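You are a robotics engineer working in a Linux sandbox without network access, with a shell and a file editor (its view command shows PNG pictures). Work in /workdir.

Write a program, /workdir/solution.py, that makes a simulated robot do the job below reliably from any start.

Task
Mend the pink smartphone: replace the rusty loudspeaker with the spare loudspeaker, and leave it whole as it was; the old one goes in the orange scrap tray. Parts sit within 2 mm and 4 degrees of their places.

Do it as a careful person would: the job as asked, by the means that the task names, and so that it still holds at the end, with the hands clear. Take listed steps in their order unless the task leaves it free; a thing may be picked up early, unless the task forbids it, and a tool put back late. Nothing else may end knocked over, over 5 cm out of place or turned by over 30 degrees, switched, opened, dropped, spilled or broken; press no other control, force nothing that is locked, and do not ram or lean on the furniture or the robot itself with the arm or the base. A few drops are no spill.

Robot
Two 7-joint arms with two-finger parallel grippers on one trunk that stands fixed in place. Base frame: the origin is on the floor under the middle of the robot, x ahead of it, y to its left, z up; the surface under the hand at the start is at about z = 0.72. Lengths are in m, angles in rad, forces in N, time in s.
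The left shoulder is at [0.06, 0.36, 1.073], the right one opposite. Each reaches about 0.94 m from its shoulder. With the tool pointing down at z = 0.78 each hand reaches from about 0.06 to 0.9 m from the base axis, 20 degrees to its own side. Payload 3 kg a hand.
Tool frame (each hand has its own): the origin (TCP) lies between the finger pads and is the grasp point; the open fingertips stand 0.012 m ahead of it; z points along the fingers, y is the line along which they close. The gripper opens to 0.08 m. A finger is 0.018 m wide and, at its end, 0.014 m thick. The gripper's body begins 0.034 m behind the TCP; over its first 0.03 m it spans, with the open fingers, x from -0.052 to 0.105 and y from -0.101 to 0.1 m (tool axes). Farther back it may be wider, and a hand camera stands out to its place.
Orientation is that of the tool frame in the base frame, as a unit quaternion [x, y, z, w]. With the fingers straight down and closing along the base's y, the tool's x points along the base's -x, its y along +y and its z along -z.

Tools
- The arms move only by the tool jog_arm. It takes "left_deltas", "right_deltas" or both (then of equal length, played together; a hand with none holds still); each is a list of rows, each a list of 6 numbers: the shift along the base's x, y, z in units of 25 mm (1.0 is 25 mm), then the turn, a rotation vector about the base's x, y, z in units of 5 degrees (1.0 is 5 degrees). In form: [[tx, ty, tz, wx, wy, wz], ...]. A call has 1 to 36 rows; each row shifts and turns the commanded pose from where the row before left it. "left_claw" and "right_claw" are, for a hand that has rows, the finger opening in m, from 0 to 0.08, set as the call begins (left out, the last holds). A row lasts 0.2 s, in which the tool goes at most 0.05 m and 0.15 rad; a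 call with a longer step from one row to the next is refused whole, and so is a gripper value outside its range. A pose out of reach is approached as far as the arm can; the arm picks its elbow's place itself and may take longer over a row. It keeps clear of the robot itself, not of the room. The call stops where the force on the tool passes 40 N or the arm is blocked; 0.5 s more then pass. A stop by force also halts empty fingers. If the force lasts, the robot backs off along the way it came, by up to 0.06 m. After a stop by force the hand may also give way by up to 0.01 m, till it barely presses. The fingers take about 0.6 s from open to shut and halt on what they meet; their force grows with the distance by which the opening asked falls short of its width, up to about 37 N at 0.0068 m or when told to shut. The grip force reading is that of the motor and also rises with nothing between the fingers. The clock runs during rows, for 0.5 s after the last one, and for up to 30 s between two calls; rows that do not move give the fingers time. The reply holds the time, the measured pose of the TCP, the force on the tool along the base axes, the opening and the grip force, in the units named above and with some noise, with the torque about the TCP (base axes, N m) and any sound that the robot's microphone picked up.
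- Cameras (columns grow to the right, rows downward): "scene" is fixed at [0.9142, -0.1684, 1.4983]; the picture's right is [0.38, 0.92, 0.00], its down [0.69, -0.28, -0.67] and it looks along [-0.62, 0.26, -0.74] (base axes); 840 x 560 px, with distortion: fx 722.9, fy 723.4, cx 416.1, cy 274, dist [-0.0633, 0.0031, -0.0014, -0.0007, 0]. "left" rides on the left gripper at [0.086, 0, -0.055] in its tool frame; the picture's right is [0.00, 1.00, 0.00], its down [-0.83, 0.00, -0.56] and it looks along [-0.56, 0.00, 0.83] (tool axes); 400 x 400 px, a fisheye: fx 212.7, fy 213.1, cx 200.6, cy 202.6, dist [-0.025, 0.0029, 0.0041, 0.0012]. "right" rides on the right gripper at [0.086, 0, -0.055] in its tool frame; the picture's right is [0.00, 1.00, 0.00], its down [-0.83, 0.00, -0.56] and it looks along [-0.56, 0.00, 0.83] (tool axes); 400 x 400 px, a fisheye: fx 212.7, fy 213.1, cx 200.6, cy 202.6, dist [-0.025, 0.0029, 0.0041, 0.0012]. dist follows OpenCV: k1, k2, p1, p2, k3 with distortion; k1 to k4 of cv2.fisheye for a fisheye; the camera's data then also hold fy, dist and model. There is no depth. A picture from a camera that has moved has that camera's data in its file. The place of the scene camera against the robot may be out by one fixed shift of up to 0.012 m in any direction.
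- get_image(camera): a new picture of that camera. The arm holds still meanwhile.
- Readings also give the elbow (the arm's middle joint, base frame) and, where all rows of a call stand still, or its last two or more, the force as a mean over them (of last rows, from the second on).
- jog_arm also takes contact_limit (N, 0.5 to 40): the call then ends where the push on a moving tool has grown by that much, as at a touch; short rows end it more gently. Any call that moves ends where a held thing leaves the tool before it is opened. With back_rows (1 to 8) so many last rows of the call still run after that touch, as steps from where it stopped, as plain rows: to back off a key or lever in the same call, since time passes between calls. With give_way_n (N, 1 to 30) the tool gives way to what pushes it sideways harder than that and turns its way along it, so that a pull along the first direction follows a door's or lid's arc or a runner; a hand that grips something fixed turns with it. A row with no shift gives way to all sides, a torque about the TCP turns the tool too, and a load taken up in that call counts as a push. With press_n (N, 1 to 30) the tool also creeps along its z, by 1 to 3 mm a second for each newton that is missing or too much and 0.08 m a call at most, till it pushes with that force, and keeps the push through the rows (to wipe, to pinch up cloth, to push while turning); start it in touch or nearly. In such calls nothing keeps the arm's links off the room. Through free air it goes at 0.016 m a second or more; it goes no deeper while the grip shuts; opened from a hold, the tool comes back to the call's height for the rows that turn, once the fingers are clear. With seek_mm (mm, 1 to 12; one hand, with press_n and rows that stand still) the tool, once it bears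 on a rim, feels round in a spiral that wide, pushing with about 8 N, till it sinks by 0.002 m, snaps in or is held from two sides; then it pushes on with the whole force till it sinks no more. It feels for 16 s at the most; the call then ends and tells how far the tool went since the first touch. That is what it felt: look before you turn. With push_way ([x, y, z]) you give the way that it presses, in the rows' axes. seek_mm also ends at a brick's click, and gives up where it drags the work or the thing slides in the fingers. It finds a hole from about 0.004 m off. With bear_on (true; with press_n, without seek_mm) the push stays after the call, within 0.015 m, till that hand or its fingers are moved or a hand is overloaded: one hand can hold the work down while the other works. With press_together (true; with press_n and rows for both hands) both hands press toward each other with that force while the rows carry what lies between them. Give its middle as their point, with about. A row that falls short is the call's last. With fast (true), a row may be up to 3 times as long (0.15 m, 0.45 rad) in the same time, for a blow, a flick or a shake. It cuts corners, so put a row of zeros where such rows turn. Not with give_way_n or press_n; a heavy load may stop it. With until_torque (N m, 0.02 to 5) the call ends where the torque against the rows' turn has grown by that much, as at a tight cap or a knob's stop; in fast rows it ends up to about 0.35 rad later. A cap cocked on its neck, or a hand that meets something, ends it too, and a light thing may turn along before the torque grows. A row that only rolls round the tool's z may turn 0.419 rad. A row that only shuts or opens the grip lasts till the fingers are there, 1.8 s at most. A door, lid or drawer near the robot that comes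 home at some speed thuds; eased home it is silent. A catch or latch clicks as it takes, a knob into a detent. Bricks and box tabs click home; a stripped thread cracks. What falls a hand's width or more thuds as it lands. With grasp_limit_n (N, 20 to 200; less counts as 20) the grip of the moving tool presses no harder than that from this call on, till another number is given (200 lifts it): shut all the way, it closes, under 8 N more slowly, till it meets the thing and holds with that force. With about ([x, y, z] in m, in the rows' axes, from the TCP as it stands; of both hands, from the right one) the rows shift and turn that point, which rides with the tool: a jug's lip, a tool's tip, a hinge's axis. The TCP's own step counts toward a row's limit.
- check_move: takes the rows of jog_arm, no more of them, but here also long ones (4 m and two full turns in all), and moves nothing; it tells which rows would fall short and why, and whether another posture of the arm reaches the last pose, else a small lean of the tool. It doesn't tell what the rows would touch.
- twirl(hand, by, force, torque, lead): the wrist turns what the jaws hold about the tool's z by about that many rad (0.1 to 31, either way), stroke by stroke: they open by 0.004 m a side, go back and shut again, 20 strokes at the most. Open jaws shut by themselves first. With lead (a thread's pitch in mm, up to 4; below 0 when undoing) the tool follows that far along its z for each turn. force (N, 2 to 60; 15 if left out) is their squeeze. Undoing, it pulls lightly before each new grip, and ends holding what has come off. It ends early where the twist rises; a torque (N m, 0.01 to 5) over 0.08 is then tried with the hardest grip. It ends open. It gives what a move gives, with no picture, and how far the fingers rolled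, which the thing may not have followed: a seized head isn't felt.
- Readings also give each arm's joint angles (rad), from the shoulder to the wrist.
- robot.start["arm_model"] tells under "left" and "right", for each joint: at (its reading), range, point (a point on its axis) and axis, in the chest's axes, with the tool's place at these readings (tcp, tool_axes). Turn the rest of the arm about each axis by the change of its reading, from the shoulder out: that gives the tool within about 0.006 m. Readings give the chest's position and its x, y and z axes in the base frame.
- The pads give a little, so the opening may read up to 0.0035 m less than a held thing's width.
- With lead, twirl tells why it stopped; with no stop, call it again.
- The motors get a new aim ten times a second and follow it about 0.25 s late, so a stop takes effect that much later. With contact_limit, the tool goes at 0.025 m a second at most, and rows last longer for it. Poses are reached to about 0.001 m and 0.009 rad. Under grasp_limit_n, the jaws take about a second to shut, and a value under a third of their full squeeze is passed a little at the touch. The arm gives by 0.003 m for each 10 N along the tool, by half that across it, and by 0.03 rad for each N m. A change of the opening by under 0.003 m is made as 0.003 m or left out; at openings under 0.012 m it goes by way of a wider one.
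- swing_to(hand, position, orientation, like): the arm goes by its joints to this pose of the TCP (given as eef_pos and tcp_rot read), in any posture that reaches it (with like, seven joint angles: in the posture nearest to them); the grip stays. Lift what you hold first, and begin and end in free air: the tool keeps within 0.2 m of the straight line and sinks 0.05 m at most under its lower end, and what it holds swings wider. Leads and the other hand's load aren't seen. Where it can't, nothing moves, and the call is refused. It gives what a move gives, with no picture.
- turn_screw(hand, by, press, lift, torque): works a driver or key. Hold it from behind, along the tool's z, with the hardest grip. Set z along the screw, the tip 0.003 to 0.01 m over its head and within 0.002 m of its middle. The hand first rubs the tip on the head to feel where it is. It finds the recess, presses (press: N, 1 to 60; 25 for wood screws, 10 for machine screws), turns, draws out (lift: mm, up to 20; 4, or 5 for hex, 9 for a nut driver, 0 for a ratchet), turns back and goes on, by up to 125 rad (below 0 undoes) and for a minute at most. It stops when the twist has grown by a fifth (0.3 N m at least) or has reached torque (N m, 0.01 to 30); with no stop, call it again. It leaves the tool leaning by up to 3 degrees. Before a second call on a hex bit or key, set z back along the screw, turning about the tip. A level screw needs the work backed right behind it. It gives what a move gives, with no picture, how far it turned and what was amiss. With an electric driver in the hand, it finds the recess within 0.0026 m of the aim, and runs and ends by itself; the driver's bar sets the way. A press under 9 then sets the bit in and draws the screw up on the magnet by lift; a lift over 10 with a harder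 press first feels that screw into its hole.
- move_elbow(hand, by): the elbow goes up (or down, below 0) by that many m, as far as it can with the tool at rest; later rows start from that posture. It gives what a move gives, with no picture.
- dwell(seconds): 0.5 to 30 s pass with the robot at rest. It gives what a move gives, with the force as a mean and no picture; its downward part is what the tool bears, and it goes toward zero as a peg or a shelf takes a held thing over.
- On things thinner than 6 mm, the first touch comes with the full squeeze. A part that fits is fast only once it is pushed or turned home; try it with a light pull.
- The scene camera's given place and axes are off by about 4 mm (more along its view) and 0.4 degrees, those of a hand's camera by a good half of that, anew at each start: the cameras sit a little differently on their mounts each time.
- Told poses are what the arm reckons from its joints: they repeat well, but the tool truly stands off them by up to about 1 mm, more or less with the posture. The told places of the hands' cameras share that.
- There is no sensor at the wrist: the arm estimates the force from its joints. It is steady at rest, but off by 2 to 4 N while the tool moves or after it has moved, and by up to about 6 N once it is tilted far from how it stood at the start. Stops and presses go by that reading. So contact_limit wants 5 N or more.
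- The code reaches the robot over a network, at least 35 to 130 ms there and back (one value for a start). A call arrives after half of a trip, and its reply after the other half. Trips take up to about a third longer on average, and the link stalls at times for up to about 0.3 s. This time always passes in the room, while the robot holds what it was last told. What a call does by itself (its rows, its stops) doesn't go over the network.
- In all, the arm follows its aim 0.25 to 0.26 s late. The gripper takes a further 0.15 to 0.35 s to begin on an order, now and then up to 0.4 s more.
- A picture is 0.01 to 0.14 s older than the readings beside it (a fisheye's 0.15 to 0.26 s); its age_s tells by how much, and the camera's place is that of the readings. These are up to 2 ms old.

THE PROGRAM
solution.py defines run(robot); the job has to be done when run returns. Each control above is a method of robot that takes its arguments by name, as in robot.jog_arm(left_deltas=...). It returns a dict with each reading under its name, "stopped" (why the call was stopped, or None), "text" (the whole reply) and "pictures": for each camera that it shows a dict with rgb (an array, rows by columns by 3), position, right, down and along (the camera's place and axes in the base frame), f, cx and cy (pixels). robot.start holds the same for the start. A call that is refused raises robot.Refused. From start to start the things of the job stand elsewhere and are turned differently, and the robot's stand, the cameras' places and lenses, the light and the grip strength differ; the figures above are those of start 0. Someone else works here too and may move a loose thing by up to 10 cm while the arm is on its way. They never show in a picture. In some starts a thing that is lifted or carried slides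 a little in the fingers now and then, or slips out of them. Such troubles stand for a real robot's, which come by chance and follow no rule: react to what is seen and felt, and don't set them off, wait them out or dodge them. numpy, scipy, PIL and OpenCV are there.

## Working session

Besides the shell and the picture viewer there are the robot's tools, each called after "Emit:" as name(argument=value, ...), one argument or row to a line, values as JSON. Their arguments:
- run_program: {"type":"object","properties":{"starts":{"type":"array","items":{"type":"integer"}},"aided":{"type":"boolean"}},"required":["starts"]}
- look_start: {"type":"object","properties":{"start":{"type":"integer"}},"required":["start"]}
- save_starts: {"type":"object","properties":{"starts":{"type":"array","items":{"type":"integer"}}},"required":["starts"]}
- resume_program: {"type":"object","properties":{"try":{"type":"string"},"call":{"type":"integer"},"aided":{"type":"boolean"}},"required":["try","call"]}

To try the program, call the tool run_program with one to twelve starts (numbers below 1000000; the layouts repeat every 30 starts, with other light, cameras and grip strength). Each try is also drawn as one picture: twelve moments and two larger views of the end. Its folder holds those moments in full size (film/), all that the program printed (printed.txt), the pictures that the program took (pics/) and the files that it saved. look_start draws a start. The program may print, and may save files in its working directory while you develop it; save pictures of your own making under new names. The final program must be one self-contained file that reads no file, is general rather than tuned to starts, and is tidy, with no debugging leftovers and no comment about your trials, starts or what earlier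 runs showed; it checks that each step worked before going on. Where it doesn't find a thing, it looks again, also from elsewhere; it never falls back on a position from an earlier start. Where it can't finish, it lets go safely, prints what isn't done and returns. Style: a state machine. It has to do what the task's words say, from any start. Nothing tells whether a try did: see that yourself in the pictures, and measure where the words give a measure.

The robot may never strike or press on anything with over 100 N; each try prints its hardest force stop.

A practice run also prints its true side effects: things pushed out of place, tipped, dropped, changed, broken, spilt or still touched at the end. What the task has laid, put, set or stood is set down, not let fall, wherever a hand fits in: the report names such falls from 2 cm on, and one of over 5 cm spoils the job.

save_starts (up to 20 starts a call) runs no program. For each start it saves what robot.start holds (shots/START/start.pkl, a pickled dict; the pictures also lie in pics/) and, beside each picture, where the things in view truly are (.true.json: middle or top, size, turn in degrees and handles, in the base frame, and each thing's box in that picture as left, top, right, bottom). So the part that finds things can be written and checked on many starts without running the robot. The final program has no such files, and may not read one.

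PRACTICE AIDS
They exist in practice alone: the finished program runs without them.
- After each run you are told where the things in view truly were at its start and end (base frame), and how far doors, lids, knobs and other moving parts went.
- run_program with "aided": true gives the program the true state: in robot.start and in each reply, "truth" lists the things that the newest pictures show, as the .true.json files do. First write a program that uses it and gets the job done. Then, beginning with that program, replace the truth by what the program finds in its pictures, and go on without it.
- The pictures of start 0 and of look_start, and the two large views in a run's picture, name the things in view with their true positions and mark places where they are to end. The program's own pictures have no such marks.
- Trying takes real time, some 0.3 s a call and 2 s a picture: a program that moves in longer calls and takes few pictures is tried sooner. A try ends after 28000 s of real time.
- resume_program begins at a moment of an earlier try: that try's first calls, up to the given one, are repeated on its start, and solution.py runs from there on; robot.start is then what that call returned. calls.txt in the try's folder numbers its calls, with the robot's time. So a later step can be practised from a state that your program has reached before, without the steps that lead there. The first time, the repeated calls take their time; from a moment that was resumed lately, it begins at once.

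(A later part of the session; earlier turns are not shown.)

```bash
cd /workdir && sed -n 1,600p src/main.py
```

```text
"""Mend the pink phone: cover off, rusty loudspeaker to the scrap tray, spare in, cover on.

The job is a state machine (see STATES). Things are found with the hand cameras, which
are first calibrated on the phone. One hand steadies the phone's holder while the other
pulls a piece out of its clips. Each step is checked by sight, by the finger gap and by the
sound of the clips; a step that fails leads to a state that looks again and recovers.

Poses are 4 x 4 matrices in metres. A thing's origin is the middle of its underside. A
hand's origin is its TCP; its z points up the fingers and its x away from its camera.
"""
import re
from collections import Counter, namedtuple
from contextlib import suppress

import cv2
import numpy as np
from numpy.linalg import inv, norm
from scipy.optimize import least_squares
from scipy.spatial.transform import Rotation

MM = 0.001
BENCH = 0.72


class Setback(Exception):
    """A step did not work; the state machine decides what to do about it."""


# ---------------------------------------------------------------- geometry

def frame(position=(0, 0, 0), yaw=0.0, pitch=0.0, roll=0.0):
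    pose = np.eye(4)
    pose[:3, :3] = Rotation.from_euler("ZYX", [yaw, pitch, roll], degrees=True).as_matrix()
    pose[:3, 3] = position
    return pose


def twist(six):
    """The pose made of a shift and a rotation vector, or one for each row of these."""
    pose = np.tile(np.eye(4), (*six.shape[:-1], 1, 1))
    pose[..., :3, 3] = six[..., :3]
    pose[..., :3, :3] = Rotation.from_rotvec(six[..., 3:]).as_matrix()
    return pose


def lattice(*spans):
    return np.stack(np.meshgrid(*spans), -1).reshape(-1, len(spans))


def apply(pose, points):
    return np.asarray(points) @ pose[:3, :3].T + pose[:3, 3]


def raised(pose, by):
    return frame((0, 0, by)) @ pose


def at_height(pose, z):
    return raised(pose, z - pose[2, 3])


def wrap(degrees):
    return (degrees + 180) % 360 - 180


def angles_of(pose):
    """Yaw, pitch and roll in degrees."""
    return Rotation.from_matrix(pose[:3, :3]).as_euler("ZYX", degrees=True)


def yaw_of(pose):
    return angles_of(pose)[0]


def tilt_of(pose):
    return np.degrees(np.arccos(np.clip(pose[2, 2], -1, 1)))


def levelled(pose):
    return frame(pose[:3, 3], yaw_of(pose))


def facing(pose, yaw):
    """The pose or its half turn, whichever is nearer to this yaw."""
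    return pose if abs(wrap(yaw_of(pose) - yaw)) <= 90 else pose @ frame(yaw=180)


def near(a, b, distance, degrees):
    between = inv(a) @ b
    return (norm(between[:3, 3]) < distance
            and np.degrees(Rotation.from_matrix(between[:3, :3]).magnitude()) < degrees)


def blocked(eye, points, boxes):
    """Which points are hidden from the eye by the boxes (pairs of corners in mm)."""
    hidden = np.zeros(points.shape[:-1], bool)
    for low, high in np.array(boxes, float).reshape(-1, 2, 3) * MM:
        a, b = ((corner - eye) / (points - eye + 1e-12) for corner in (low, high))
        enter, leave = np.minimum(a, b).max(-1), np.maximum(a, b).min(-1)
        hidden |= (enter < leave) & (enter < 1) & (leave > 0)
    return hidden


# ---------------------------------------------------------------- what the things look like

BLACK, GREY, STEEL, WHITE = (50, 50, 53), (130, 130, 132), (170, 170, 170), (205, 205, 220)
WOOD, DULL, GOLD, BROWN = (200, 175, 105), (170, 150, 100), (175, 140, 50), (80, 60, 53)
PINK, ORANGE, RUST, BLUE, NAVY = (205, 115, 155), (190, 85, 35), (160, 90, 55), (80, 140, 215), (62, 80, 115)
OPPONENT = np.array([[0.2, 0.2, 0.2], [1.0, -1.0, 0.0], [0.35, 0.35, -0.7]], np.float32).T


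class Face:
    """The outline of a block or a printed patch (mm); `key` weighs RGB so that it stands out."""

    def __init__(self, x, y, z, key, corner=1.5, spacing=1.5):
        self.z, self.key = np.array(z) * MM, np.array(key, np.float32)
        rims = []
        for axis, (ends, span) in enumerate(((x, y), (y, x))):
            count = max(3, int((span[1] - span[0] - 2 * corner) / spacing) + 1)
            for end, sign in zip(ends, (-1, 1)):
                rim = np.zeros((count, 6))
                rim[:, axis], rim[:, 3 + axis] = end * MM, sign
                rim[:, 1 - axis] = np.linspace(span[0] + corner, span[1] - corner, count) * MM
                rims.append(rim)
        self.points, self.normals = np.hsplit(np.vstack(rims), 2)


class Thing:
    """A rough painting from above to search for, and faces to measure the pose by (mm).

    `likeness` is the least match with the painting that is worth a closer look. `shades` are
    boxes that hide parts of the last face, `dark_spot` tells the two ends apart and `blue_spot`
    tells the thing from its like. A loose thing may lie at any height and tilt; `roll_noise`
    (degrees) is how poorly its tilt about x can be told. Other things stand flat on the bench.
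    """

    def __init__(self, name, top, grain, paint, likeness, faces,
                 shades=(), dark_spot=None, blue_spot=None, roll_noise=None):
        self.name, self.top, self.grain, self.likeness = name, top * MM, grain * MM, likeness
        self.faces, self.shades, self.dark_spot, self.blue_spot = faces, shades, dark_spot, blue_spot
        self.roll_noise, self.loose = roll_noise, roll_noise is not None
        (_, half_x), (_, half_y), ground = paint[0]
        self.radius = np.hypot(half_x, half_y) * MM
        x, y = np.meshgrid(*(np.arange(-(h // grain), h // grain + 1) * grain for h in (half_x, half_y)))
        picture = np.full((*x.shape, 3), ground, np.float32)
        for (x0, x1), (y0, y1), colour in paint[1:]:
            share = (np.clip(np.minimum(x - x0, x1 - x) / grain + 0.5, 0, 1)
                     * np.clip(np.minimum(y - y0, y1 - y) / grain + 0.5, 0, 1))
            picture += (colour - picture) * share[..., None]
        self.template = cv2.GaussianBlur(picture, (0, 0), 0.8) @ OPPONENT


BRIGHT_KEY, BLUE_KEY, PINK_KEY = (0.33, 0.33, 0.33), (0, 0, 1), (1, -1.5, 0.5)
RUST_KEY, ORANGE_KEY, NAVY_KEY = (1, -0.4, -0.6), (1, -1.1, 0), (-0.7, -0.3, 0.4)

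PLATE = Face((-42, 42), (-95, 95), (3.1, 12), NAVY_KEY, 7, 2)
ON_PLATE = [((-31.5, -68, 28), (31.5, 68, 42)), ((-17, -81, 12), (17, 81, 34)), ((-9, -99, 15), (9, -80, 36))]
HOLDER_PAINT = [((-54, 54), (-107, 107), WOOD), ((-38, 38), (-87, 87), NAVY), ((-15, 15), (-78, 78), STEEL)]
COVER_PAINT = [((-30, 30), (-66, 66), PINK), ((9, 23), (45, 59), BLACK)]
INNARDS_PAINT = [((-29, 29), (-65, 65), BLACK), ((-24, 24), (-36, 25), GOLD),
                 ((-21.5, 15), (-33, 22), WHITE), ((-19, 16), (31, 48), STEEL)]
GRILLE, LABEL, CONTACTS = ((-22, -4), (-7.5, 7.5)), ((1.7, 9.9), (-7.5, 7.5)), ((16.6, 19.4), (0.6, 7.4))
SPEAKER_PAINT = [((-25, 25), (-10, 10), DULL), ((-25, 25), (-10, 10), BLACK), (*CONTACTS, GOLD)]
PRINT = (5.5, 5.5)

CLOSED_PHONE = Thing("phone", 38, 3, HOLDER_PAINT + COVER_PAINT, 0.42,
                     [Face((-30.1, 30.1), (-65.8, 65.8), (34.3, 40.8), PINK_KEY, 9, 2), PLATE],
                     ON_PLATE, dark_spot=(16, 52, 41))
OPEN_PHONE = Thing("phone", 36, 3, HOLDER_PAINT + INNARDS_PAINT, 0.42, [PLATE], ON_PLATE)
TRAY = Thing("scrap tray", 20, 3, [((-67, 67), (-57, 57), WOOD), ((-54, 54), (-44, 44), ORANGE)], 0.42,
             [Face((-55, 55), (-45, 45), (1, 22.6), ORANGE_KEY, 8, 3)])
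COVER = Thing("back cover", 7, 2, [((-39, 39), (-75, 75), DULL)] + COVER_PAINT, 0.45,
              [Face((-30.1, 30.1), (-65.8, 65.8), (0.3, 6.8), PINK_KEY, 9, 2)], dark_spot=(16, 52, 7), roll_noise=2)
SPARE = Thing("spare loudspeaker", 5.5, 1.25, SPEAKER_PAINT + [(*GRILLE, GREY), (*LABEL, BLUE)], 0.66,
              [Face(*GRILLE, PRINT, BRIGHT_KEY), Face(*LABEL, PRINT, BLUE_KEY), Face(*CONTACTS, PRINT, RUST_KEY, 1.2)],
              blue_spot=(5.8, 0, 5.5), roll_noise=9)
RUSTY = Thing("rusty loudspeaker", 5.5, 1.25, SPEAKER_PAINT + [(*GRILLE, RUST), ((-17, -9), (-3, 3), BROWN)], 0.66,
              [Face(*GRILLE, PRINT, RUST_KEY), Face(*CONTACTS, PRINT, RUST_KEY, 1.2)], roll_noise=9)

# The colours along a loudspeaker's printed face; its other faces are black.
SPOTS = (-19, -13, -7, -1, 5.8, 13, 22)
SPOT_COLOURS = {SPARE: [GREY, GREY, GREY, BLACK, (140, 180, 230), BLACK, BLACK],
                RUSTY: [(135, 85, 58)] * 3 + [BLACK, (80, 82, 88), BLACK, BLACK]}

# What stands up from the bench and may be in the fingers' way: x from and to, y from and to, height (mm).
RELIEF = {"phone": [(-42, 42, -95, 95, 12), (-30, 30, -66, 66, 35.5), (-17, 17, -81, 81, 34), (-9, 9, -99, -80, 36)],
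          "scrap tray": [(-55, 55, -45, 45, 4), (-55, -51, -45, 45, 24), (51, 55, -45, 45, 24),
                         (-55, 55, -45, -41, 24), (-55, 55, 41, 45, 24)],
          "spare's rest": [(-18, 18, -7, 7, 8)]}

# How a piece of the phone is handled. It is fitted with a grip across its x.
# `seat` is its pose in the holder and `end` the end of the holder's y from which it is worked.
# `brace` is where the other hand steadies the holder; the hands lean apart to clear each other.
# `aside` is where, seen from the holder, it is best laid down.
Handling = namedtuple("Handling", "size seat end lean brace aside")
SPEAKER_HANDLING = Handling(np.array([50, 20, 5.5]) * MM, frame((0, -0.050, 0.034)), -1, 0,
                            frame((0, 0.042, 0.0285), -90, -20), (-0.14, -0.15))
COVER_HANDLING = Handling(np.array([60, 132, 7]) * MM, frame((0, 0, 0.034)), 1, -20,
                          frame((0, -0.070, 0.0285), 90, -20), (0, 0.2))
HANDLING = {SPARE: SPEAKER_HANDLING, RUSTY: SPEAKER_HANDLING, COVER: COVER_HANDLING}


def on_box(piece, shares):
    """Points of a piece's box, given from -1 to 1 along each side."""
    return (shares + (0, 0, 1)) * HANDLING[piece].size / 2


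def lowest(piece, pose):
    return apply(pose, on_box(piece, lattice(*[(-1, 1)] * 3)))[:, 2].min()


# ---------------------------------------------------------------- vision

class Shot:
    """A hand camera's picture. `mount` corrects the camera's told place."""

    def __init__(self, picture, hand_pose, gap, mount):
        self.lens, self.hand_pose, self.mount = picture, hand_pose, mount
        self.rgb = cv2.GaussianBlur(picture["rgb"].astype(np.float32), (0, 0), 0.9)
        self.told = frame(picture["position"])
        axes = np.column_stack([picture[axis] for axis in ("right", "down", "along")])
        self.told[:3, :3] = Rotation.from_matrix(axes).as_matrix()
        inner = gap / MM / 2 - 3
        self.gripper = [((-12, inner, -16), (12, inner + 24, 60)), ((-12, -inner - 24, -16), (12, -inner, 60)),
                        ((-12, -100, 19), (12, 100, 90))]

    @property
    def pose(self):
        return self.told @ twist(self.mount)

    @property
    def eye(self):
        return self.pose[:3, 3]

    def project(self, points):
        lens = self.lens
        local = apply(inv(self.pose), points)
        across = np.hypot(local[..., 0], local[..., 1]) + 1e-12
        angle = np.arctan2(across, local[..., 2])
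        scale = angle * np.polyval([*lens["dist"][::-1], 1], angle ** 2) / across
        return local[..., :2] * scale[..., None] * (lens["f"], lens["fy"]) + (lens["cx"], lens["cy"])

    def sees(self, points):
        pixels = self.project(points)
        height, width = self.rgb.shape[:2]
        inside = ((pixels > 4) & (pixels < (width - 5, height - 5))).all(-1)
        inside &= norm(pixels - (self.lens["cx"], self.lens["cy"]), axis=-1) < 0.52 * width
        to_hand = inv(self.hand_pose)
        return inside & ~blocked(apply(to_hand, self.eye), apply(to_hand, points), self.gripper)

    def sample(self, pixels):
        return cv2.remap(self.rgb, pixels.astype(np.float32), None, cv2.INTER_LINEAR,
                         borderMode=cv2.BORDER_REPLICATE)

    def top_view(self, plane, radius, grain):
        """The picture laid on the plane's x and y: points, their colours, and which are in view."""
        span = np.arange(-int(radius / grain), int(radius / grain) + 1) * grain
        points = apply(plane, np.stack(np.broadcast_arrays(span, span[:, None], 0), -1))
        return points, self.sample(self.project(points)), self.sees(points)


def match(shots, thing, centre, radius, levels, count=1):
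    """Level poses within the radius where the pictures are most like the thing's painting."""
    hits = []
    for level in levels:
        plane = frame((*centre[:2], level))
        views = [shot.top_view(raised(plane, thing.top), radius + thing.radius, thing.grain) for shot in shots]
        witnesses = sum(seen.astype(np.float32) for _, _, seen in views)
        if not witnesses.any():
            continue
        colours = sum(colours * seen[..., None] for _, colours, seen in views) / np.maximum(witnesses, 1)[..., None]
        colours[witnesses == 0] = np.median(colours[witnesses > 0], axis=0)
        view, middle = colours @ OPPONENT, len(colours) // 2
        for yaw in range(0, 360, 8):
            turn = cv2.getRotationMatrix2D((middle, middle), yaw, 1)
            turned = cv2.warpAffine(view, turn, view.shape[:2], borderMode=cv2.BORDER_REPLICATE)
            scores = cv2.matchTemplate(turned, thing.template, cv2.TM_CCOEFF_NORMED)
            for _ in range(count):
                _, score, _, spot = cv2.minMaxLoc(scores)
                shift = (np.array(spot) - np.array(scores.shape[::-1]) // 2) * thing.grain
                if score > thing.likeness and norm(shift) < radius:
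                    hits.append((score, plane @ frame(yaw=yaw) @ frame((*shift, 0))))
                cv2.circle(scores, spot, int(thing.radius / thing.grain), -1, -1)
    best = []
    for _, pose in sorted(hits, key=lambda hit: -hit[0]):
        if len(best) < count and all(norm((pose - other)[:2, 3]) > thing.radius for other in best):
            best.append(pose)
    return best


def find_edges(shot, thing, pose, reach):
    """Rows of: outline point, the pixel of the edge near it, outward direction, weight."""
    eye = apply(inv(pose), shot.eye)
    steps = np.arange(-reach - 1, reach + 1.1, 0.5)
    found = [np.zeros((0, 8))]
    for face in thing.faces:
        points = face.points.copy()
        wall_in_view = ((eye - points) * face.normals).sum(1) > 0
        points[:, 2] = np.where(wall_in_view, *face.z)
        seen = shot.sees(apply(pose, points))
        if face is thing.faces[-1]:
            seen &= ~blocked(eye, points, thing.shades)
        if not seen.any():
            continue
        points, normals = points[seen], face.normals[seen]
        pixels = shot.project(apply(pose, points))
        along = shot.project(apply(pose, points + np.cross((0, 0, MM), normals))) - pixels
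        along /= norm(along, axis=1, keepdims=True)
        outward = along @ ((0, 1), (-1, 0))
        line = pixels[:, None] + steps[:, None] * outward[:, None]
        profile = sum(shot.sample(line + k * along[:, None]) for k in (-1.5, 0, 1.5)) @ face.key / 3
        fall, offsets = profile[:, :-4] - profile[:, 4:], steps[2:-2]
        peak = (fall * (1 - 0.4 * (offsets / reach) ** 2))[:, 1:-1].argmax(1) + 1
        before, at, after = (fall[np.arange(len(peak)), peak + k] for k in (-1, 0, 1))
        between = np.clip(0.5 * (after - before) / np.maximum(2 * at - before - after, 1e-3), -1, 1)
        pixels = pixels + (offsets[peak] + 0.5 * between)[:, None] * outward
        found.append(np.column_stack([points, pixels, outward, np.clip((at - 4) / 8, 0, 1)]))
    return np.vstack(found)


def misses(shot, pose, edges):
    return ((shot.project(apply(pose, edges[:, :3])) - edges[:, 3:5]) * edges[:, 5:7]).sum(1)


LEVEL, UNTILTED, FREE = [0, 1, 5], [0, 1, 2, 5], [0, 1, 2, 3, 4, 5]


def fit(shots, thing, pose, axes=LEVEL, reaches=(12, 6, 3), calibrate=False):
    """Move the pose along these of its own axes till its outline lies on the pictures' edges.

    Gives the pose and the share of the outline that was met. With `calibrate`, the mount
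    of the shots' camera is fitted too, in place.
    """
    mount = shots[0].mount
    stiffness = np.r_[np.array([20, 20, 20, 2, 2, 2])[axes], [150] * 6 * calibrate]

    def posed(values):
        if calibrate:
            mount[:] = values[-6:]
        six = np.zeros(6)
        six[axes] = values[:len(axes)]
        return pose @ twist(six)

    def residuals(values):
        trial = posed(values)
        return np.concatenate([misses(s, trial, e) * e[:, 7] for s, e in zip(shots, edges)] + [values * stiffness])

    for reach in reaches:
        edges = [find_edges(shot, thing, pose, reach) for shot in shots]
        if sum(map(len, edges)) < 12:
            return pose, 0.0
        start = np.r_[np.zeros(len(axes)), mount[:6 * calibrate]]
        pose = posed(least_squares(residuals, start, loss="cauchy", f_scale=reach / 6, x_scale="jac", max_nfev=25).x)
    met = [(abs(misses(s, pose, e)) < 1) & (e[:, 7] > 0.5) for s, e in zip(shots, edges)]
    return pose, np.concatenate(met).mean()


def colour_at(shots, pose, spot):
    """The mean colour round a point of a thing; white where no picture shows it."""
    patch = apply(pose, (np.array([[(x, y, 0) for x in (-2, 0, 2)] for y in (-4, -2, 0, 2, 4)]) + spot) * MM)
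    colours = [shot.sample(shot.project(patch)).mean((0, 1)) for shot in shots if shot.sees(patch).all()]
    return np.mean(colours or [(255, 255, 255)], axis=0)


def right_way_round(shots, thing, pose):
    """The pose or its half turn, whichever puts the thing's dark spot on the darker place."""
    return min((pose, pose @ frame(yaw=180)), key=lambda trial: colour_at(shots, trial, thing.dark_spot).sum())


def fit_loose(shots, thing, pose):
    """Fit a thing that may lie tilted; a tilt too small to tell counts as none."""
    pose, _ = fit(shots, thing, pose, FREE)
    yaw, pitch, roll = angles_of(pose)
    tilted = {3: abs(roll) > thing.roll_noise, 4: abs(pitch) > 2.5}
    pose = frame(pose[:3, 3], yaw, pitch * tilted[4], roll * tilted[3])
    pose, quality = fit(shots, thing, pose, [axis for axis in FREE if tilted.get(axis, True)], (3,))
    return at_height(pose, max(pose[2, 3], BENCH)), quality


def locate(shots, thing, guess):
    """The thing's pose in close pictures of the place of a guess, or None if it is not there."""
    levels = BENCH + (np.arange(0.002, 0.045, 0.008) if thing.loose else np.zeros(1))
    for start in match(shots, thing, guess[:2, 3], thing.radius + 0.04, levels, 2) + [guess]:
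        pose, quality = (fit_loose if thing.loose else fit)(shots, thing, start)
        if thing.blue_spot:
            red, green, blue = colour_at(shots, pose, thing.blue_spot)
            quality *= blue - red > 0.09 * (red + green + blue)
        if quality > 0.65:
            return right_way_round(shots, thing, pose) if thing.dark_spot else pose
    return None


def agreement(shots, piece, poses, ground, band):
    """How well each pose explains the pictures, by a loudspeaker's dark outline and its print."""
    def placed(points):
        return points @ poses[:, :3, :3].swapaxes(1, 2) + poses[:, None, :3, 3]

    def tones(shot, points):
        return np.log(shot.sample(shot.project(placed(points))) + 12)

    shares = lattice(np.linspace(-1, 1, 7), np.linspace(-1, 1, 4), (-1, 0, 1))
    shares = shares[abs(np.trunc(shares)).sum(1) == 2]
    edges, outward = on_box(piece, shares), np.trunc(shares)
    spots, colours = lattice(SPOTS, (-4.5, 4.5), [4]) * MM, np.tile(SPOT_COLOURS[piece], (2, 1))
    scores = []
    for shot in shots:
        eye = (inv(poses) @ np.r_[shot.eye, 1])[:, None, :3]
        outline = ((eye - edges) * outward > 0).sum(-1) == 1
        inner, outer = (tones(shot, edges + k * outward).max(-1) for k in (-0.0012, band))
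        contrast = (np.clip((outer - inner) / 0.6, 0, 1) * outline).sum(1) / outline.sum(1)
        printed = eye[..., 2:] > 0.3 * norm(eye, axis=-1, keepdims=True)
        error = tones(shot, spots) - np.log(np.where(printed, colours, BLACK) + 12)
        light = np.where(printed, error.mean((1, 2), keepdims=True), error.mean(2, keepdims=True))
        error -= np.clip(light, -0.8, 0.45)
        alike = np.exp(-(error.mean(-1) / 0.35) ** 2 - (error.std(-1) / 0.14) ** 2).mean(1)
        scores.append(contrast * alike + 0.5 * printed.ravel() * alike ** 3)
    points = placed(edges)
    sunk = np.maximum(ground(points) - points[..., 2] - band, 0).mean(1)
    too_high = np.maximum(points[..., 2].mean(1) - BENCH - 0.032, 0)
    return np.mean(scores, axis=0) - (sunk + too_high) / 0.005


def locate_tumbled(shots, piece, place, ground):
    """A fallen loudspeaker's pose at any tilt, or None: the best of many tries, improved by chance steps."""
    chance = np.random.default_rng(0)
    poses = []
    for _ in range(12):
        shifts = chance.uniform((-0.07, -0.07, 0.003), (0.07, 0.07, 0.032), (20000, 3)) + (*place[:2], BENCH)
        tries = twist(np.hstack([shifts, Rotation.random(len(shifts), chance).as_rotvec()]))
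        poses.extend(tries[np.argsort(agreement(shots, piece, tries, ground, 0.004))[-20:]])
    for spread in np.geomspace(1, 0.08, 14):
        steps = twist(chance.normal(0, spread, (60, 6)) * (0.004, 0.004, 0.004, 0.5, 0.25, 0.2))
        tries = np.array(poses)[:, None] @ np.vstack([[np.eye(4)], steps])
        scores = agreement(shots, piece, tries.reshape(-1, 4, 4), ground, 0.001 + 0.003 * spread).reshape(len(poses), -1)
        poses = tries[np.arange(len(poses)), scores.argmax(1)]
    return poses[scores.max(1).argmax()] if scores.max() > 0.45 else None


def confirm(shot, thing, pose):
    """The pose, refined on a last look before the hand comes down on it."""
    seen, quality = fit([shot], thing, pose, reaches=(8, 4, 3))
    if quality < 0.45 or not near(seen, pose, 0.005, 6):
        raise Setback(f"the {thing.name} is no longer where it was")
    return seen


def bare_spot(shot, holder, wanted):
    """The place nearest to the wanted one where a piece and the fingers fit on bare wood."""
    grain = 0.004
    points, colours, seen = shot.top_view(holder, 0.5, grain)
    brightness = colours.sum(-1) + 1
    tint = colours / brightness[..., None]
    x, y = np.moveaxis(apply(inv(holder), points)[..., :2], -1, 0)
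    wood = np.median(tint[seen & (np.hypot(x, y) < 0.25)], axis=0)
    edges = cv2.morphologyEx(np.log(brightness), cv2.MORPH_GRADIENT, np.ones((3, 3)))
    bare = seen & (norm(tint - wood, axis=-1) < 0.08) & (edges < 0.3)
    footprint = np.ones((int(0.18 / grain), int(0.13 / grain)), np.uint8)
    fits = cv2.erode(bare.astype(np.uint8), footprint, borderValue=0) > 0
    if not fits.any():
        raise Setback("there is no bare place on the bench")
    effort = np.where(fits, abs(y - wanted[1]) + 3 * abs(x - wanted[0]), np.inf)
    return frame(points.reshape(-1, 3)[effort.argmin()], yaw_of(holder))


# ---------------------------------------------------------------- motion

FLIP = np.diag([-1.0, 1.0, -1.0, 1.0])
ROW_UNITS = np.array([0.025] * 3 + [np.radians(5)] * 3)
ELBOW_OUT = [-0.7, 0.85, 1.2, 2.2, -1.0, 0.8, -0.6]
GRIP_HEIGHT = 0.0145            # of the TCP over the underside of a piece
TIP_REACH = 0.0135              # of the fingertips beyond the TCP
FINGER_ROOM = 0.009             # how much wider than a piece the fingers open round it
LEANS = range(-35, 53)          # of the hand, in degrees, with the fingertips down at the bench
CARRY_HEIGHT = BENCH + 0.046    # of a carried piece: just over the phone
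CLEAR_HEIGHT = BENCH + 0.08     # of the TCP when the hand is out of the work's way
SWING_HEIGHT = BENCH + 0.26     # of the TCP in a swing, which may dip and tilt the hand

Grip = namedtuple("Grip", "pose width square")
Load = namedtuple("Load", "piece width in_hand origin")


def grips_on(piece, pose, ground):
    """Grips from above that leave the fingers room, the best first. A square one will do for fitting."""
    size, ranked = HANDLING[piece].size, []
    shares = lattice(*[np.linspace(-1, 1, 21)] * 3)
    for axis, width in enumerate(size):
        across = pose[:3, axis]
        if width > 0.065 or abs(across[2]) > 0.65:
            continue
        slope = np.degrees(np.arcsin(across[2]))
        roll = np.clip(slope, -15, 15) * (abs(slope) > (2.5 if width > 0.03 else 12))
        middle = frame(apply(pose, on_box(piece, np.zeros(3))), np.degrees(np.arctan2(-across[0], across[1])), 0, roll)
        sides = np.array([apply(inv(middle) @ pose, on_box(piece, shares[shares[:, axis] == end])) for end in (-1, 1)])
        beside = width / 2 + np.linspace(0.001, FINGER_ROOM / 2 + 0.0145, 8)
        tips = lattice(np.linspace(-0.01, 0.01, 8), np.r_[-beside, beside], [-TIP_REACH])
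        for share in (0, 0.15, -0.15, 0.3, -0.3, 0.45, -0.45):
            along = share * (np.ptp(sides[..., 0]) + 0.01)
            in_reach = abs(sides[..., 0] - along) < 0.009
            grip = middle @ frame((along, 0, sides[in_reach][:, 2].min() + GRIP_HEIGHT))
            points = apply(grip, tips)
            grip = raised(grip, max((ground(points) - points[:, 2]).max(), 0))
            pinched = in_reach & (apply(inv(grip) @ middle, sides)[..., 2] > 0.001 - TIP_REACH)
            area = pinched.mean(1).min() * size.prod() / width / MM ** 2
            if area > 10:
                ranked.append(((-min(area, 40), abs(share), axis), Grip(grip, width, axis == 0 and tilt_of(pose) < 10)))
    return [grip for _, grip in sorted(ranked, key=lambda entry: entry[0])]


class World:
    """The robot's latest readings, where things were last known, and what sits in its clips."""

    def __init__(self, robot):
        self.robot, self.readings = robot, dict(robot.start)
        self.places = {}
        self.clipped = {COVER, RUSTY}
        self.at_work_on = None

    def call(self, control, **arguments):
        try:
            reply = getattr(self.robot, control)(**arguments)
        except self.robot.Refused as refusal:
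            raise Setback(f"{control} was refused: {refusal}") from None
        self.readings.update(reply)
        for sound in re.findall(r"pop|snap", " ".join(re.findall(r"heard:.*", reply["text"]))):
            (self.clipped.add if sound == "snap" else self.clipped.discard)(self.at_work_on)
        return reply

    def ground(self, points):
        """The height of the bench, or of what is known to stand on it, under these points."""
        height = np.zeros(points.shape[:-1])
        for name, blocks in RELIEF.items():
            if name in self.places:
                x, y, _ = np.moveaxis(apply(inv(self.places[name]), points), -1, 0) / MM
                for x0, x1, y0, y1, top in blocks:
                    height = np.maximum(height, top * ((x0 < x) & (x < x1) & (y0 < y) & (y < y1)))
        return BENCH + height * MM


class Hand:
    """One arm. Moves start from the measured pose, so a stop leaves nothing to keep track of."""

    def __init__(self, world, name):
        self.world, self.name = world, name
        self.side = 1 if name == "left" else -1
        self.easy_yaw = -90 * self.side
        self.mount = np.zeros(6)
        self.load = None
        self.strain = 0.0
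        self.bracing = self.parked = self.poised = False

    def read(self, key):
        return self.world.readings[f"{self.name}_{key}"]

    @property
    def pose(self):
        pose = frame(self.read("eef_pos"))
        pose[:3, :3] = Rotation.from_quat(self.read("tcp_rot")).as_matrix()
        return pose @ FLIP

    @property
    def height(self):
        return self.read("eef_pos")[2]

    def grips(self, width):
        return abs(self.read("finger_gap") - width) < 0.004 and self.read("gripper_force") > 8

    def angles(self, pose):
        """Yaw, pitch and roll, with the yaw taken within the wrist's range."""
        yaw, pitch, roll = angles_of(pose)
        return np.array([wrap(yaw + 60 * self.side) - 60 * self.side, pitch, roll])

    def jog(self, rows, **options):
        """Play rows of shifts (m) and turns (rad). False if the arm was stopped."""
        rows, stopped = (np.array(rows) / ROW_UNITS).tolist(), None
        while rows and not stopped:
            stopped = self.world.call("jog_arm", **{f"{self.name}_deltas": rows[:36]}, **options)["stopped"]
            rows = rows[36:]
        if self.load:
            piece = self.load.piece
            self.world.places[piece.name] = self.pose @ self.load.in_hand
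            if not self.grips(self.load.width):
                self.load = None
                raise Setback(f"the {piece.name} slipped out of the fingers")
        return not stopped

    def rise(self, by):
        count = int(abs(by) / 0.004) + 1
        return self.jog([[0, 0, by / count, 0, 0, 0]] * count)

    def move(self, goal, stride=0.04, rest=0, **options):
        """Go straight to a pose, at most `stride` a row. False if the arm was stopped."""
        shift = (goal - self.pose)[:3, 3]
        start, end = self.angles(self.pose), self.angles(goal)
        count = int(max(norm(shift) / stride, abs(end - start).sum() / 8)) + 1
        turns = Rotation.from_euler("ZYX", np.linspace(start, end, count + 1), degrees=True)
        rows = np.hstack([np.tile(shift / count, (count, 1)), (turns[1:] * turns[:-1].inv()).as_rotvec()])
        return self.jog(np.vstack([rows, np.zeros((rest, 6))]), **options)

    def travel(self, goal, stride=0.04):
        """Go to a pose in free air, rising first and sinking last, and come to rest there."""
```

```bash
cd /workdir && sed -n 600,1171p src/main.py
```

```text
        """Go to a pose in free air, rising first and sinking last, and come to rest there."""
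        top = max(self.height, goal[2, 3])
        for waypoint in (at_height(self.pose, top), at_height(goal, top)):
            if not near(self.pose, waypoint, 0.006, 3) and not near(goal, waypoint, 0.006, 3):
                if not self.move(waypoint, stride):
                    raise Setback(f"the {self.name} arm was stopped on its way")
        if not (self.move(goal, stride, rest=2) and near(self.pose, goal, 0.008, 4)):
            self.poised = False
            raise Setback(f"the {self.name} hand did not get to its place")

    def align(self, goal):
        """Go to a pose close by and take out what the arm falls short."""
        self.travel(goal, 0.01)
        for _ in range(2):
            if not near(self.pose, goal, 0.0005, 0.3):
                self.move(goal, rest=1)

    def lower(self, goal):
        """Go straight down to a pose's height, gently. Gives how far above it a touch came."""
        if not self.move(at_height(self.pose, goal[2, 3]), 0.004, rest=1, contact_limit=12):
            self.rise(0.001)
        return self.height - goal[2, 3]

    def bear_down(self, by):
        """Aim lower; what the hand does not follow adds to its strain. False if it was stopped."""
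        aim = self.height - self.strain - by
        free = self.rise(-by)
        self.strain = self.height - aim if free else 0.0
        return free

    def push(self, force, depth, until=lambda: False):
        """Push down in small steps to a force, or till `until` holds. False if nothing was met."""
        enough, floor = self.read("force")[2] + force, self.height - depth
        while self.read("force")[2] < enough and self.height > floor and not until():
            if not self.bear_down(0.0015):
                break
        return self.height > floor

    def pull(self, until):
        """Pull up in small steps till `until` holds, or the work itself begins to lift."""
        start = aim = self.height
        while not until() and self.height < start + 0.008 and aim < start + 0.026:
            aim += 0.002
            if not self.rise(0.002):
                return
        self.strain = 0.0 if until() else start - aim

    def ease(self):
        """Take the force off after a push or a pull."""
        strain, self.strain = self.strain, 0.0
        if abs(strain) > 0.001:
            self.rise(strain - 0.0005)

    def set_fingers(self, opening):
        self.jog(np.zeros((6, 6)), **{f"{self.name}_claw": opening})

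    def lift_to(self, z):
        if self.height < z - 0.005:
            self.move(at_height(self.pose, z), 0.02)

    def back_out(self):
        """Stop bracing, open, and leave backwards from under what the other hand holds."""
        self.bracing = False
        self.ease()
        self.rise(0.004)
        self.set_fingers(0.08)
        for back, up in ((0.03, 0.02), (0.1, 0.1)):
            self.move(frame(-back * levelled(self.pose)[:3, 0] + (0, 0, up)) @ self.pose, back / 3)

    def swing(self, x, y):
        """Go high over a place by the joints, with the elbow out of the other arm's way."""
        self.parked = False
        self.lift_to(SWING_HEIGHT)
        tool = frame((x, y, SWING_HEIGHT), self.easy_yaw) @ FLIP
        reply = self.world.call("swing_to", hand=self.name, position=tool[:3, 3].tolist(), like=ELBOW_OUT,
                                orientation=Rotation.from_matrix(tool[:3, :3]).as_quat().tolist())
        if reply["stopped"]:
            raise Setback(f"the {self.name} arm was stopped in a swing")

    def stand_by(self, place):
        self.swing(place[0], place[1] + 0.24 * self.side)
        self.poised = True

    def park(self):
        if not self.parked:
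            try:
                self.travel(frame((0.45, 0.5 * self.side, SWING_HEIGHT), self.easy_yaw))
            except Setback:
                self.swing(0.45, 0.5 * self.side)
            self.parked, self.poised = True, False

    def look(self):
        picture = self.world.call("get_image", camera=self.name)["pictures"][self.name]
        return Shot(picture, self.pose, self.read("finger_gap"), self.mount)

    def look_from(self, pose):
        self.travel(pose)
        return self.look()

    def look_round(self, place):
        """Pictures of a place with the wrist turned three ways, and one from straight above."""
        views = [frame((*place[:2], BENCH + 0.11), self.easy_yaw * turn) for turn in (-0.8, 0, 1)]
        return [self.look_from(view) for view in views + [views[-1] @ frame((0.09, 0, -0.02))]]

    @property
    def held(self):
        if not self.load:
            raise Setback(f"the {self.name} hand is empty")
        return self.load

    def holding_at(self, pose):
        """The hand's pose that puts what it holds at this pose."""
        return pose @ inv(self.held.in_hand)

    def lying_on(self, place, leans=(0,)):
        """The pose of what is held on a place, as nearly face up as these leans of the hand bring it."""
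        hand = facing(place @ frame(yaw=90), self.easy_yaw)
        poses = sorted((hand @ frame(pitch=lean) @ self.held.in_hand for lean in leans), key=tilt_of)
        pose = poses[0] if tilt_of(poses[0]) < 102 else poses[-1]
        pose[:2, 3] = place[:2, 3]
        return raised(pose, place[2, 3] - lowest(self.held.piece, pose))

    def carry_over(self, pose):
        """Bring what is held to just above a pose, clear of the phone and no higher than need be."""
        goal, piece = self.holding_at(pose), self.held.piece
        now = self.pose @ self.held.in_hand
        height = max(CARRY_HEIGHT, lowest(piece, self.held.origin) + 0.012, lowest(piece, pose) + 0.012)
        self.lift_to(self.height + height - lowest(piece, now))
        self.travel(raised(goal, height - lowest(piece, pose)), 0.02)

    def release(self):
        """Open just wide enough and go straight up."""
        width, self.load = self.held.width, None
        self.set_fingers(width + FINGER_ROOM)
        self.lift_to(CLEAR_HEIGHT)

    def set_down(self, pose):
        self.carry_over(pose)
        if self.lower(self.holding_at(pose)) > 0.009:
            raise Setback(f"something is in the way under the {self.held.piece.name}")
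        self.release()


# ---------------------------------------------------------------- the job

class Job:
    def __init__(self, robot):
        self.world = World(robot)
        self.places = self.world.places
        self.hands = [Hand(self.world, "right"), Hand(self.world, "left")]
        self.spots = {}
        self.state = next(iter(STATES))
        self.visits, self.failed_grips = Counter(), {piece: [] for piece in HANDLING}

    def run(self):
        try:
            while self.state and self.visits[self.state] < MOST_VISITS:
                action, thing, after_success, after_setback = STATES[self.state]
                self.visits[self.state] += 1
                self.world.at_work_on = thing
                try:
                    action(self, thing)
                    self.state = after_success
                except Setback as setback:
                    print(f"{self.state}: {setback}")
                    self.let_go()
                    self.state = after_setback
        finally:
            if self.state:
                print(f"Not done: '{self.state}' and the steps after it.")
                self.let_go()
                with suppress(Setback):
                    self.clear_hands()
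            else:
                print("Done: the spare is in, the cover is on and the rusty loudspeaker lies in the tray.")

    def let_go(self):
        """Take the force off, put back what is held and lift the hands from the work."""
        for hand in sorted(self.hands, key=lambda hand: hand.bracing):
            try:
                hand.ease()
                if hand.bracing:
                    hand.back_out()
                elif hand.load and hand.load.piece in self.world.clipped:
                    hand.release()
                elif hand.load:
                    hand.set_down(hand.load.origin)
            except Setback as setback:
                print(f"letting go: {setback}")
                with suppress(Setback):
                    if hand.load:
                        hand.lower(at_height(hand.pose, BENCH + GRIP_HEIGHT))
                        hand.release()
            with suppress(Setback):
                hand.lift_to(CLEAR_HEIGHT)

    # ------------------------------------------------------------ which hand

    @property
    def phone(self):
        return CLOSED_PHONE if COVER in self.world.clipped else OPEN_PHONE

    @property
    def holder(self):
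        return self.places[self.phone.name]

    def hand_for(self, piece):
        """The hand on the side of the phone's end from which this piece is worked."""
        return self.hands[int(HANDLING[piece].end * self.holder[1, 1] > 0)]

    def other(self, hand):
        return self.hands[hand is self.hands[0]]

    def bring(self, hand):
        """Have this hand, and only this one, over the work."""
        self.other(hand).park()
        if not hand.poised:
            hand.stand_by(self.holder[:2, 3])
        return hand

    # ------------------------------------------------------------ finding things

    def guesses(self, hand, thing):
        """Where the thing may be, by looks from several places; none far from the work counts."""
        work = self.places.get(self.phone.name)
        for x, y in VANTAGES:
            place = (x, y * hand.side)
            shot = hand.look_from(frame((*place, BENCH + 0.25), 0, 10))
            for guess in match([shot], thing, place, 0.3, [BENCH + 0.015 * thing.loose], 2):
                if work is None or norm((guess - work)[:2, 3]) < 0.3:
                    yield guess

    def measure(self, hand, thing, guess):
        """The thing's pose from two close looks at a guess, or None if it is not there."""
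        above = at_height(levelled(guess), max(CLEAR_HEIGHT, guess[2, 3] + thing.top + 0.06))
        view = facing(above @ frame(yaw=90), hand.easy_yaw)
        try:
            shots = [hand.look_from(view @ frame((ahead, 0, 0))) for ahead in (0.07, 0.0)]
        except Setback as setback:
            print(f"looking for the {thing.name}: {setback}")
            return None
        return locate(shots, thing, guess)

    def sightings(self, hand, thing):
        """Poses, or None: at the thing's last place, round there, tumbled there, then elsewhere."""
        def measured(guess):
            pose = self.measure(hand, thing, guess)
            if pose is None or near(facing(pose, yaw_of(guess)), guess, 0.04, 30):
                return pose
            return self.measure(hand, thing, pose)

        if thing.name in self.places:
            last = self.places[thing.name]
            yield measured(last)
            shot = hand.look_from(frame((*last[:2, 3], BENCH + 0.15), 0, 10))
            yield from map(measured, match([shot], thing, last[:2, 3], 0.17, [BENCH + 0.015 * thing.loose], 2))
            if thing in (SPARE, RUSTY):
                yield locate_tumbled(hand.look_round(last[:2, 3]), thing, last[:2, 3], self.world.ground)
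        yield from map(measured, self.guesses(hand, thing))

    def find(self, hand, thing):
        if not hand.load and hand.read("finger_gap") < 0.075:
            hand.lift_to(CLEAR_HEIGHT)
            hand.set_fingers(0.08)
        for pose in self.sightings(hand, thing):
            if pose is not None:
                if not (thing.loose or thing.dark_spot) and thing.name in self.places:
                    pose = facing(pose, yaw_of(self.places[thing.name]))
                self.places[thing.name] = pose
                return pose
        raise Setback(f"the {thing.name} is nowhere to be seen")

    # ------------------------------------------------------------ taking hold

    def over_on_spot(self, piece):
        """Whether a piece lies on its edge or face down on its bare spot."""
        pose = self.places.get(piece.name)
        return piece in self.spots and norm((pose - self.spots[piece])[:3, 3]) < 0.03 and tilt_of(pose) > 60

    def untried_grips(self, piece):
        """The grips on a loose piece that have not failed yet, those least like the failed ones first."""
        def apart(grip):
            return [norm((grip.pose - failed.pose)[:2, 3]) for failed in self.failed_grips[piece]
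                    if failed.width == grip.width]

        grips = grips_on(piece, self.places[piece.name], self.world.ground)
        return sorted((grip for grip in grips if min(apart(grip), default=1) > 0.006), key=lambda grip: len(apart(grip)))

    def next_grip(self, piece):
        """The grip to try now, turned as for fitting if the wrist allows, or leaning back to roll the piece over."""
        pose, hand, grips = self.places[piece.name], self.hand_for(piece), self.untried_grips(piece)
        if not grips:
            raise Setback(f"the fingers have no room at the {piece.name}")
        grip = grips[0]
        as_fitted = facing(grip.pose, yaw_of(pose) - 90 * HANDLING[piece].end)
        turned = facing(grip.pose, hand.easy_yaw / 2)
        if tilt_of(pose) > 150 and self.over_on_spot(piece):
            turned = at_height(turned @ frame(pitch=LEANS[0]) @ frame((0, 0, 0.009)), BENCH + 0.0165)
        elif grip.width == HANDLING[piece].size[0] and abs(hand.angles(as_fitted)[0] - hand.easy_yaw) < 150:
            return grip._replace(pose=as_fitted)
        return Grip(turned, grip.width, False)

    def drag_clear(self, piece):
        """Draw a piece to where there is more room, with the shut fingertips on top of it."""
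        pose, hand, ground = self.places[piece.name], self.hand_for(piece), self.world.ground
        body = apply(pose, on_box(piece, lattice(*[np.linspace(-1, 1, 9)] * 3)))

        def merit(shift):
            way = body + np.linspace(0, 1, 12)[:, None, None] * shift
            return -(ground(way) > way[..., 2] + 0.003).sum() / 20 + len(grips_on(piece, frame(shift) @ pose, ground))

        shift = max((0.03 * frame(yaw=heading)[:3, 0] for heading in range(0, 360, 15)), key=merit)
        tips = facing(frame(body.mean(0), yaw_of(pose) + 90), hand.easy_yaw / 2)
        hand.travel(at_height(tips, CLEAR_HEIGHT))
        hand.set_fingers(0.0)
        hand.lower(at_height(tips, body[:, 2].max() + TIP_REACH + 0.003))
        hand.push(6, 0.01)
        hand.move(frame(shift) @ hand.pose, 0.004)
        hand.ease()
        hand.lift_to(CLEAR_HEIGHT)
        self.places[piece.name] = frame(shift) @ pose
        self.failed_grips[piece].clear()

    def take(self, hand, piece, pose, grip):
        """Come down on a piece and close the fingers on it."""
        in_hand = inv(grip.pose) @ pose
        above = max(grip.pose[2, 3] + 0.025, BENCH + 0.06)
        hand.travel(at_height(grip.pose, above))
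        if grip.square:
            pose = confirm(hand.look(), piece, pose)
        goal = pose @ inv(in_hand)
        self.failed_grips[piece].append(grip)
        hand.set_fingers(grip.width + FINGER_ROOM)
        hand.align(at_height(goal, above))
        if hand.lower(goal) > 0.004:
            raise Setback(f"something is in the fingers' way at the {piece.name}")
        hand.set_fingers(0.0)
        if not hand.grips(grip.width):
            hand.set_fingers(grip.width + FINGER_ROOM)
            raise Setback(f"the fingers missed the {piece.name}")
        in_hand[[0, 2], 3] = (inv(hand.pose) @ pose)[[0, 2], 3]
        hand.load = Load(piece, grip.width, in_hand, pose)
        self.failed_grips[piece].clear()

    def steady_holder(self, hand, brace):
        """Bear on the holder's plate with open fingers, one on each side of the phone."""
        hand.travel(at_height(self.find(hand, self.phone) @ brace, CLEAR_HEIGHT))
        confirm(hand.look(), self.phone, self.holder)
        hand.set_fingers(0.068)
        hand.align(raised(self.holder @ brace, 0.02))
        hand.bracing = True
        if hand.lower(raised(self.holder @ brace, 0.002)) > 0.002:
            raise Setback("something is in the way on the holder")
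        if not hand.push(min(12 + 6 * self.visits[self.state], 30), 0.006):
            raise Setback("the holder is not under the fingers")

    # ------------------------------------------------------------ the states' actions

    def find_phone(self, phone):
        """A first, rough pose: the camera is not calibrated yet."""
        hand = self.hands[0]
        self.hands[1].park()
        self.places.pop(phone.name, None)
        hand.parked, hand.poised = False, True
        for guess in self.guesses(hand, phone):
            shot = hand.look_from(frame((*guess[:2, 3], BENCH + 0.13)))
            for start in match([shot], phone, guess[:2, 3], 0.05, [BENCH]):
                pose, quality = fit([shot], phone, start, FREE)
                if quality > 0.6:
                    self.places[phone.name] = at_height(levelled(pose), BENCH)
                    return
        raise Setback("the phone is nowhere to be seen")

    def calibrate(self, phone):
        """Fit each camera's mount to views of the phone with the wrist turned three ways."""
        for hand in self.hands:
            shots = self.bring(hand).look_round(self.holder[:2, 3])
            pose, quality = fit(shots, phone, self.holder, reaches=(14, 10, 6, 3, 3), calibrate=True)
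            if quality < 0.85:
                hand.mount[:] = 0
                raise Setback(f"the {hand.name} camera's views of the phone do not agree")
            self.places[phone.name] = right_way_round(shots, phone, pose)

    def find_room(self, piece):
        if self.over_on_spot(piece):
            return
        hand, (x, y) = self.bring(self.hand_for(piece)), HANDLING[piece].aside
        over = apply(self.holder, (0, y * (0.8 + 0.15 * (self.visits[self.state] % 3)), 0.27))
        self.spots[piece] = bare_spot(hand.look_from(frame(over, 0, 10)), self.holder, (x, y))

    def unclip(self, piece):
        """Pull a piece straight up out of its clips while the other hand steadies the holder."""
        if piece not in self.world.clipped:
            return
        handling, hand = HANDLING[piece], self.hand_for(piece)
        helper = self.other(hand)
        for each in sorted(self.hands, key=lambda each: each.parked):
            each.stand_by(self.holder[:2, 3])
        self.steady_holder(helper, handling.brace)
        seat = self.holder @ handling.seat
        grip = seat @ frame((0, 0, GRIP_HEIGHT), -90 * handling.end, handling.lean)
        self.take(hand, piece, seat, Grip(grip, handling.size[0], True))
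        hand.pull(lambda: piece not in self.world.clipped)
        if piece in self.world.clipped:
            raise Setback(f"the {piece.name} did not come out of its clips")
        hand.carry_over(hand.load.origin)
        helper.back_out()
        helper.park()

    def lay_down(self, piece):
        """Set a piece on its bare spot, as near face up and the right way round as one go brings it."""
        hand, spot = self.hand_for(piece), self.spots[piece]
        pose = hand.lying_on(spot, LEANS)
        if tilt_of(hand.held.origin) < 10 and abs(yaw_of(inv(spot) @ pose)) > 135:
            pose = spot @ frame(yaw=-0.9 * hand.easy_yaw) @ inv(spot) @ pose
        hand.set_down(pose)

    def check_laid(self, cover):
        pose = self.find(self.bring(self.hand_for(cover)), cover)
        if not near(pose, at_height(levelled(pose), BENCH), 0.003, 2):
            raise Setback("the cover does not lie flat on the bench")

    def find_tray(self, tray):
        self.find(self.bring(self.hand_for(COVER)), tray)

    def scrap(self, speaker):
        hand = self.hand_for(speaker)
        for _ in range(3):
            floor = hand.lying_on(raised(self.places[TRAY.name], 0.004))
            hand.carry_over(floor)
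            try:
                confirm(hand.look(), TRAY, self.places[TRAY.name])
            except Setback:
                self.find(hand, TRAY)
            else:
                hand.set_down(floor)
                return
        raise Setback("the tray does not stay in one place")

    def check_scrapped(self, speaker):
        hand = self.bring(self.hand_for(speaker))
        pose, tray = self.find(hand, speaker), self.find(hand, TRAY)
        if (abs((inv(tray) @ pose)[:3, 3]) > (0.045, 0.037, 0.02)).any():
            raise Setback(f"the {speaker.name} is not in the tray")

    def measure_holder(self, piece):
        self.find(self.bring(self.hand_for(piece)), self.phone)

    def check_lie(self, piece):
        first_sight = piece.name not in self.places
        pose = self.find(self.bring(self.hand_for(piece)), piece)
        if first_sight and pose[2, 3] > BENCH + 0.004:
            self.places["spare's rest"] = levelled(pose)
        if not self.next_grip(piece).square:
            raise Setback(f"the {piece.name} cannot be gripped squarely as it lies")

    def fetch(self, piece):
        if piece in self.world.clipped:
            raise Setback(f"the {piece.name} sits in its clips")
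        self.take(self.hand_for(piece), piece, self.places[piece.name], self.next_grip(piece))

    def regain(self, piece):
        hand = self.bring(self.hand_for(piece))
        self.find(hand, piece)
        if piece not in self.world.clipped and not self.untried_grips(piece):
            self.drag_clear(piece)
            self.find(hand, piece)
        self.fetch(piece)

    def bring_to_seat(self, piece):
        self.hand_for(piece).carry_over(self.holder @ HANDLING[piece].seat)

    def line_up(self, piece):
        """From over the seat, see where the holder is and how the piece lies in the fingers."""
        hand = self.hand_for(piece)
        shot = hand.look()
        self.places[self.phone.name] = confirm(shot, self.phone, self.holder)
        held, quality = fit([shot], piece, hand.pose @ hand.held.in_hand, UNTILTED, (10, 5, 3))
        if quality < 0.55:
            raise Setback(f"the {piece.name} lies askew in the fingers")
        hand.load = hand.load._replace(in_hand=inv(hand.pose) @ held)

    def insert(self, piece):
        hand = self.hand_for(piece)
        hand.align(hand.holding_at(raised(self.holder @ HANDLING[piece].seat, 0.005)))
        hand.push(30, 0.009, lambda: piece in self.world.clipped)
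        hand.ease()
        hand.release()

    def press_home(self, piece):
        """Unless a piece has snapped in, see that it lies on its seat and press it with the fingertips."""
        def home():
            return piece in self.world.clipped

        if home():
            return
        hand = self.hand_for(piece)
        pose, seat = self.find(hand, piece), self.holder @ HANDLING[piece].seat
        leeway = 0.002 + 0.0003 * self.visits[self.state]
        if not (near(pose, seat, 0.005, 5) and norm((pose - seat)[:2, 3]) < leeway):
            raise Setback(f"the {piece.name} does not lie on its seat")
        for shove in (0.0015, 0.003, 0.0039):
            hand.set_fingers(0.0)
            tips = facing(levelled(pose) @ frame(yaw=90), hand.easy_yaw)
            hand.align(at_height(tips, seat[2, 3] + piece.top + 0.018))
            hand.push(29, 0.009, home)
            if not home():
                hand.bear_down(shove)
            hand.ease()
            hand.rise(0.008)
            if home():
                return
        raise Setback(f"the {piece.name} did not snap in")

    def inspect(self, piece):
        hand = self.bring(self.hand_for(piece))
        seat = self.find(hand, self.phone) @ HANDLING[piece].seat
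        if not near(self.find(hand, piece), seat, 0.004, 5):
            raise Setback(f"the {piece.name} is not seen in its seat")

    def clear_hands(self, _=None):
        for hand in sorted(self.hands, key=lambda hand: -hand.height):
            hand.park()


def fitting(piece, name, afterwards):
    """The states that take a loose piece into its clips."""
    return {
        f"measure for {name}": (Job.measure_holder, piece, f"look at {name}", f"measure for {name}"),
        f"look at {name}": (Job.check_lie, piece, f"fetch {name}", f"find room to right {name}"),
        f"find room to right {name}": (Job.find_room, piece, f"pick up {name}", f"find room to right {name}"),
        f"pick up {name}": (Job.regain, piece, f"right {name}", f"press {name}"),
        f"right {name}": (Job.lay_down, piece, f"measure for {name}", f"measure for {name}"),
        f"fetch {name}": (Job.fetch, piece, f"bring {name}", f"press {name}"),
        f"bring {name}": (Job.bring_to_seat, piece, f"line up {name}", f"press {name}"),
        f"line up {name}": (Job.line_up, piece, f"insert {name}", f"measure for {name}"),
        f"insert {name}": (Job.insert, piece, f"press {name}", f"press {name}"),
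        f"press {name}": (Job.press_home, piece, f"inspect {name}", f"measure for {name}"),
        f"inspect {name}": (Job.inspect, piece, afterwards, f"inspect {name}"),
    }


VANTAGES = [(0.49, 0.12), (0.49, -0.12), (0.38, 0.25), (0.6, 0.25), (0.38, -0.05), (0.62, -0.05)]
MOST_VISITS = 12

# state: (action, its thing, the next state, the state after a setback)
STATES = {
    "find the phone": (Job.find_phone, CLOSED_PHONE, "calibrate", "find the phone"),
    "calibrate": (Job.calibrate, CLOSED_PHONE, "find the tray", "find the phone"),
    "find the tray": (Job.find_tray, TRAY, "find room", "find the tray"),
    "find room": (Job.find_room, COVER, "unclip the cover", "find room"),

    "unclip the cover": (Job.unclip, COVER, "lay the cover down", "unclip the cover"),
    "lay the cover down": (Job.lay_down, COVER, "check the laid cover", "check the laid cover"),
    "check the laid cover": (Job.check_laid, COVER, "unclip the rusty one", "find other room"),
    "find other room": (Job.find_room, COVER, "regain the cover", "find other room"),
    "regain the cover": (Job.regain, COVER, "lay the cover down", "unclip the cover"),

    "unclip the rusty one": (Job.unclip, RUSTY, "scrap the rusty one", "unclip the rusty one"),
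    "scrap the rusty one": (Job.scrap, RUSTY, "check the tray", "check the tray"),
    "check the tray": (Job.check_scrapped, RUSTY, "measure for the spare", "regain the rusty one"),
    "regain the rusty one": (Job.regain, RUSTY, "scrap the rusty one", "unclip the rusty one"),

    **fitting(SPARE, "the spare", "measure for the cover"),
    **fitting(COVER, "the cover", "clear the hands"),

    "clear the hands": (Job.clear_hands, None, None, "clear the hands"),
}


def run(robot):
    Job(robot).run()
```

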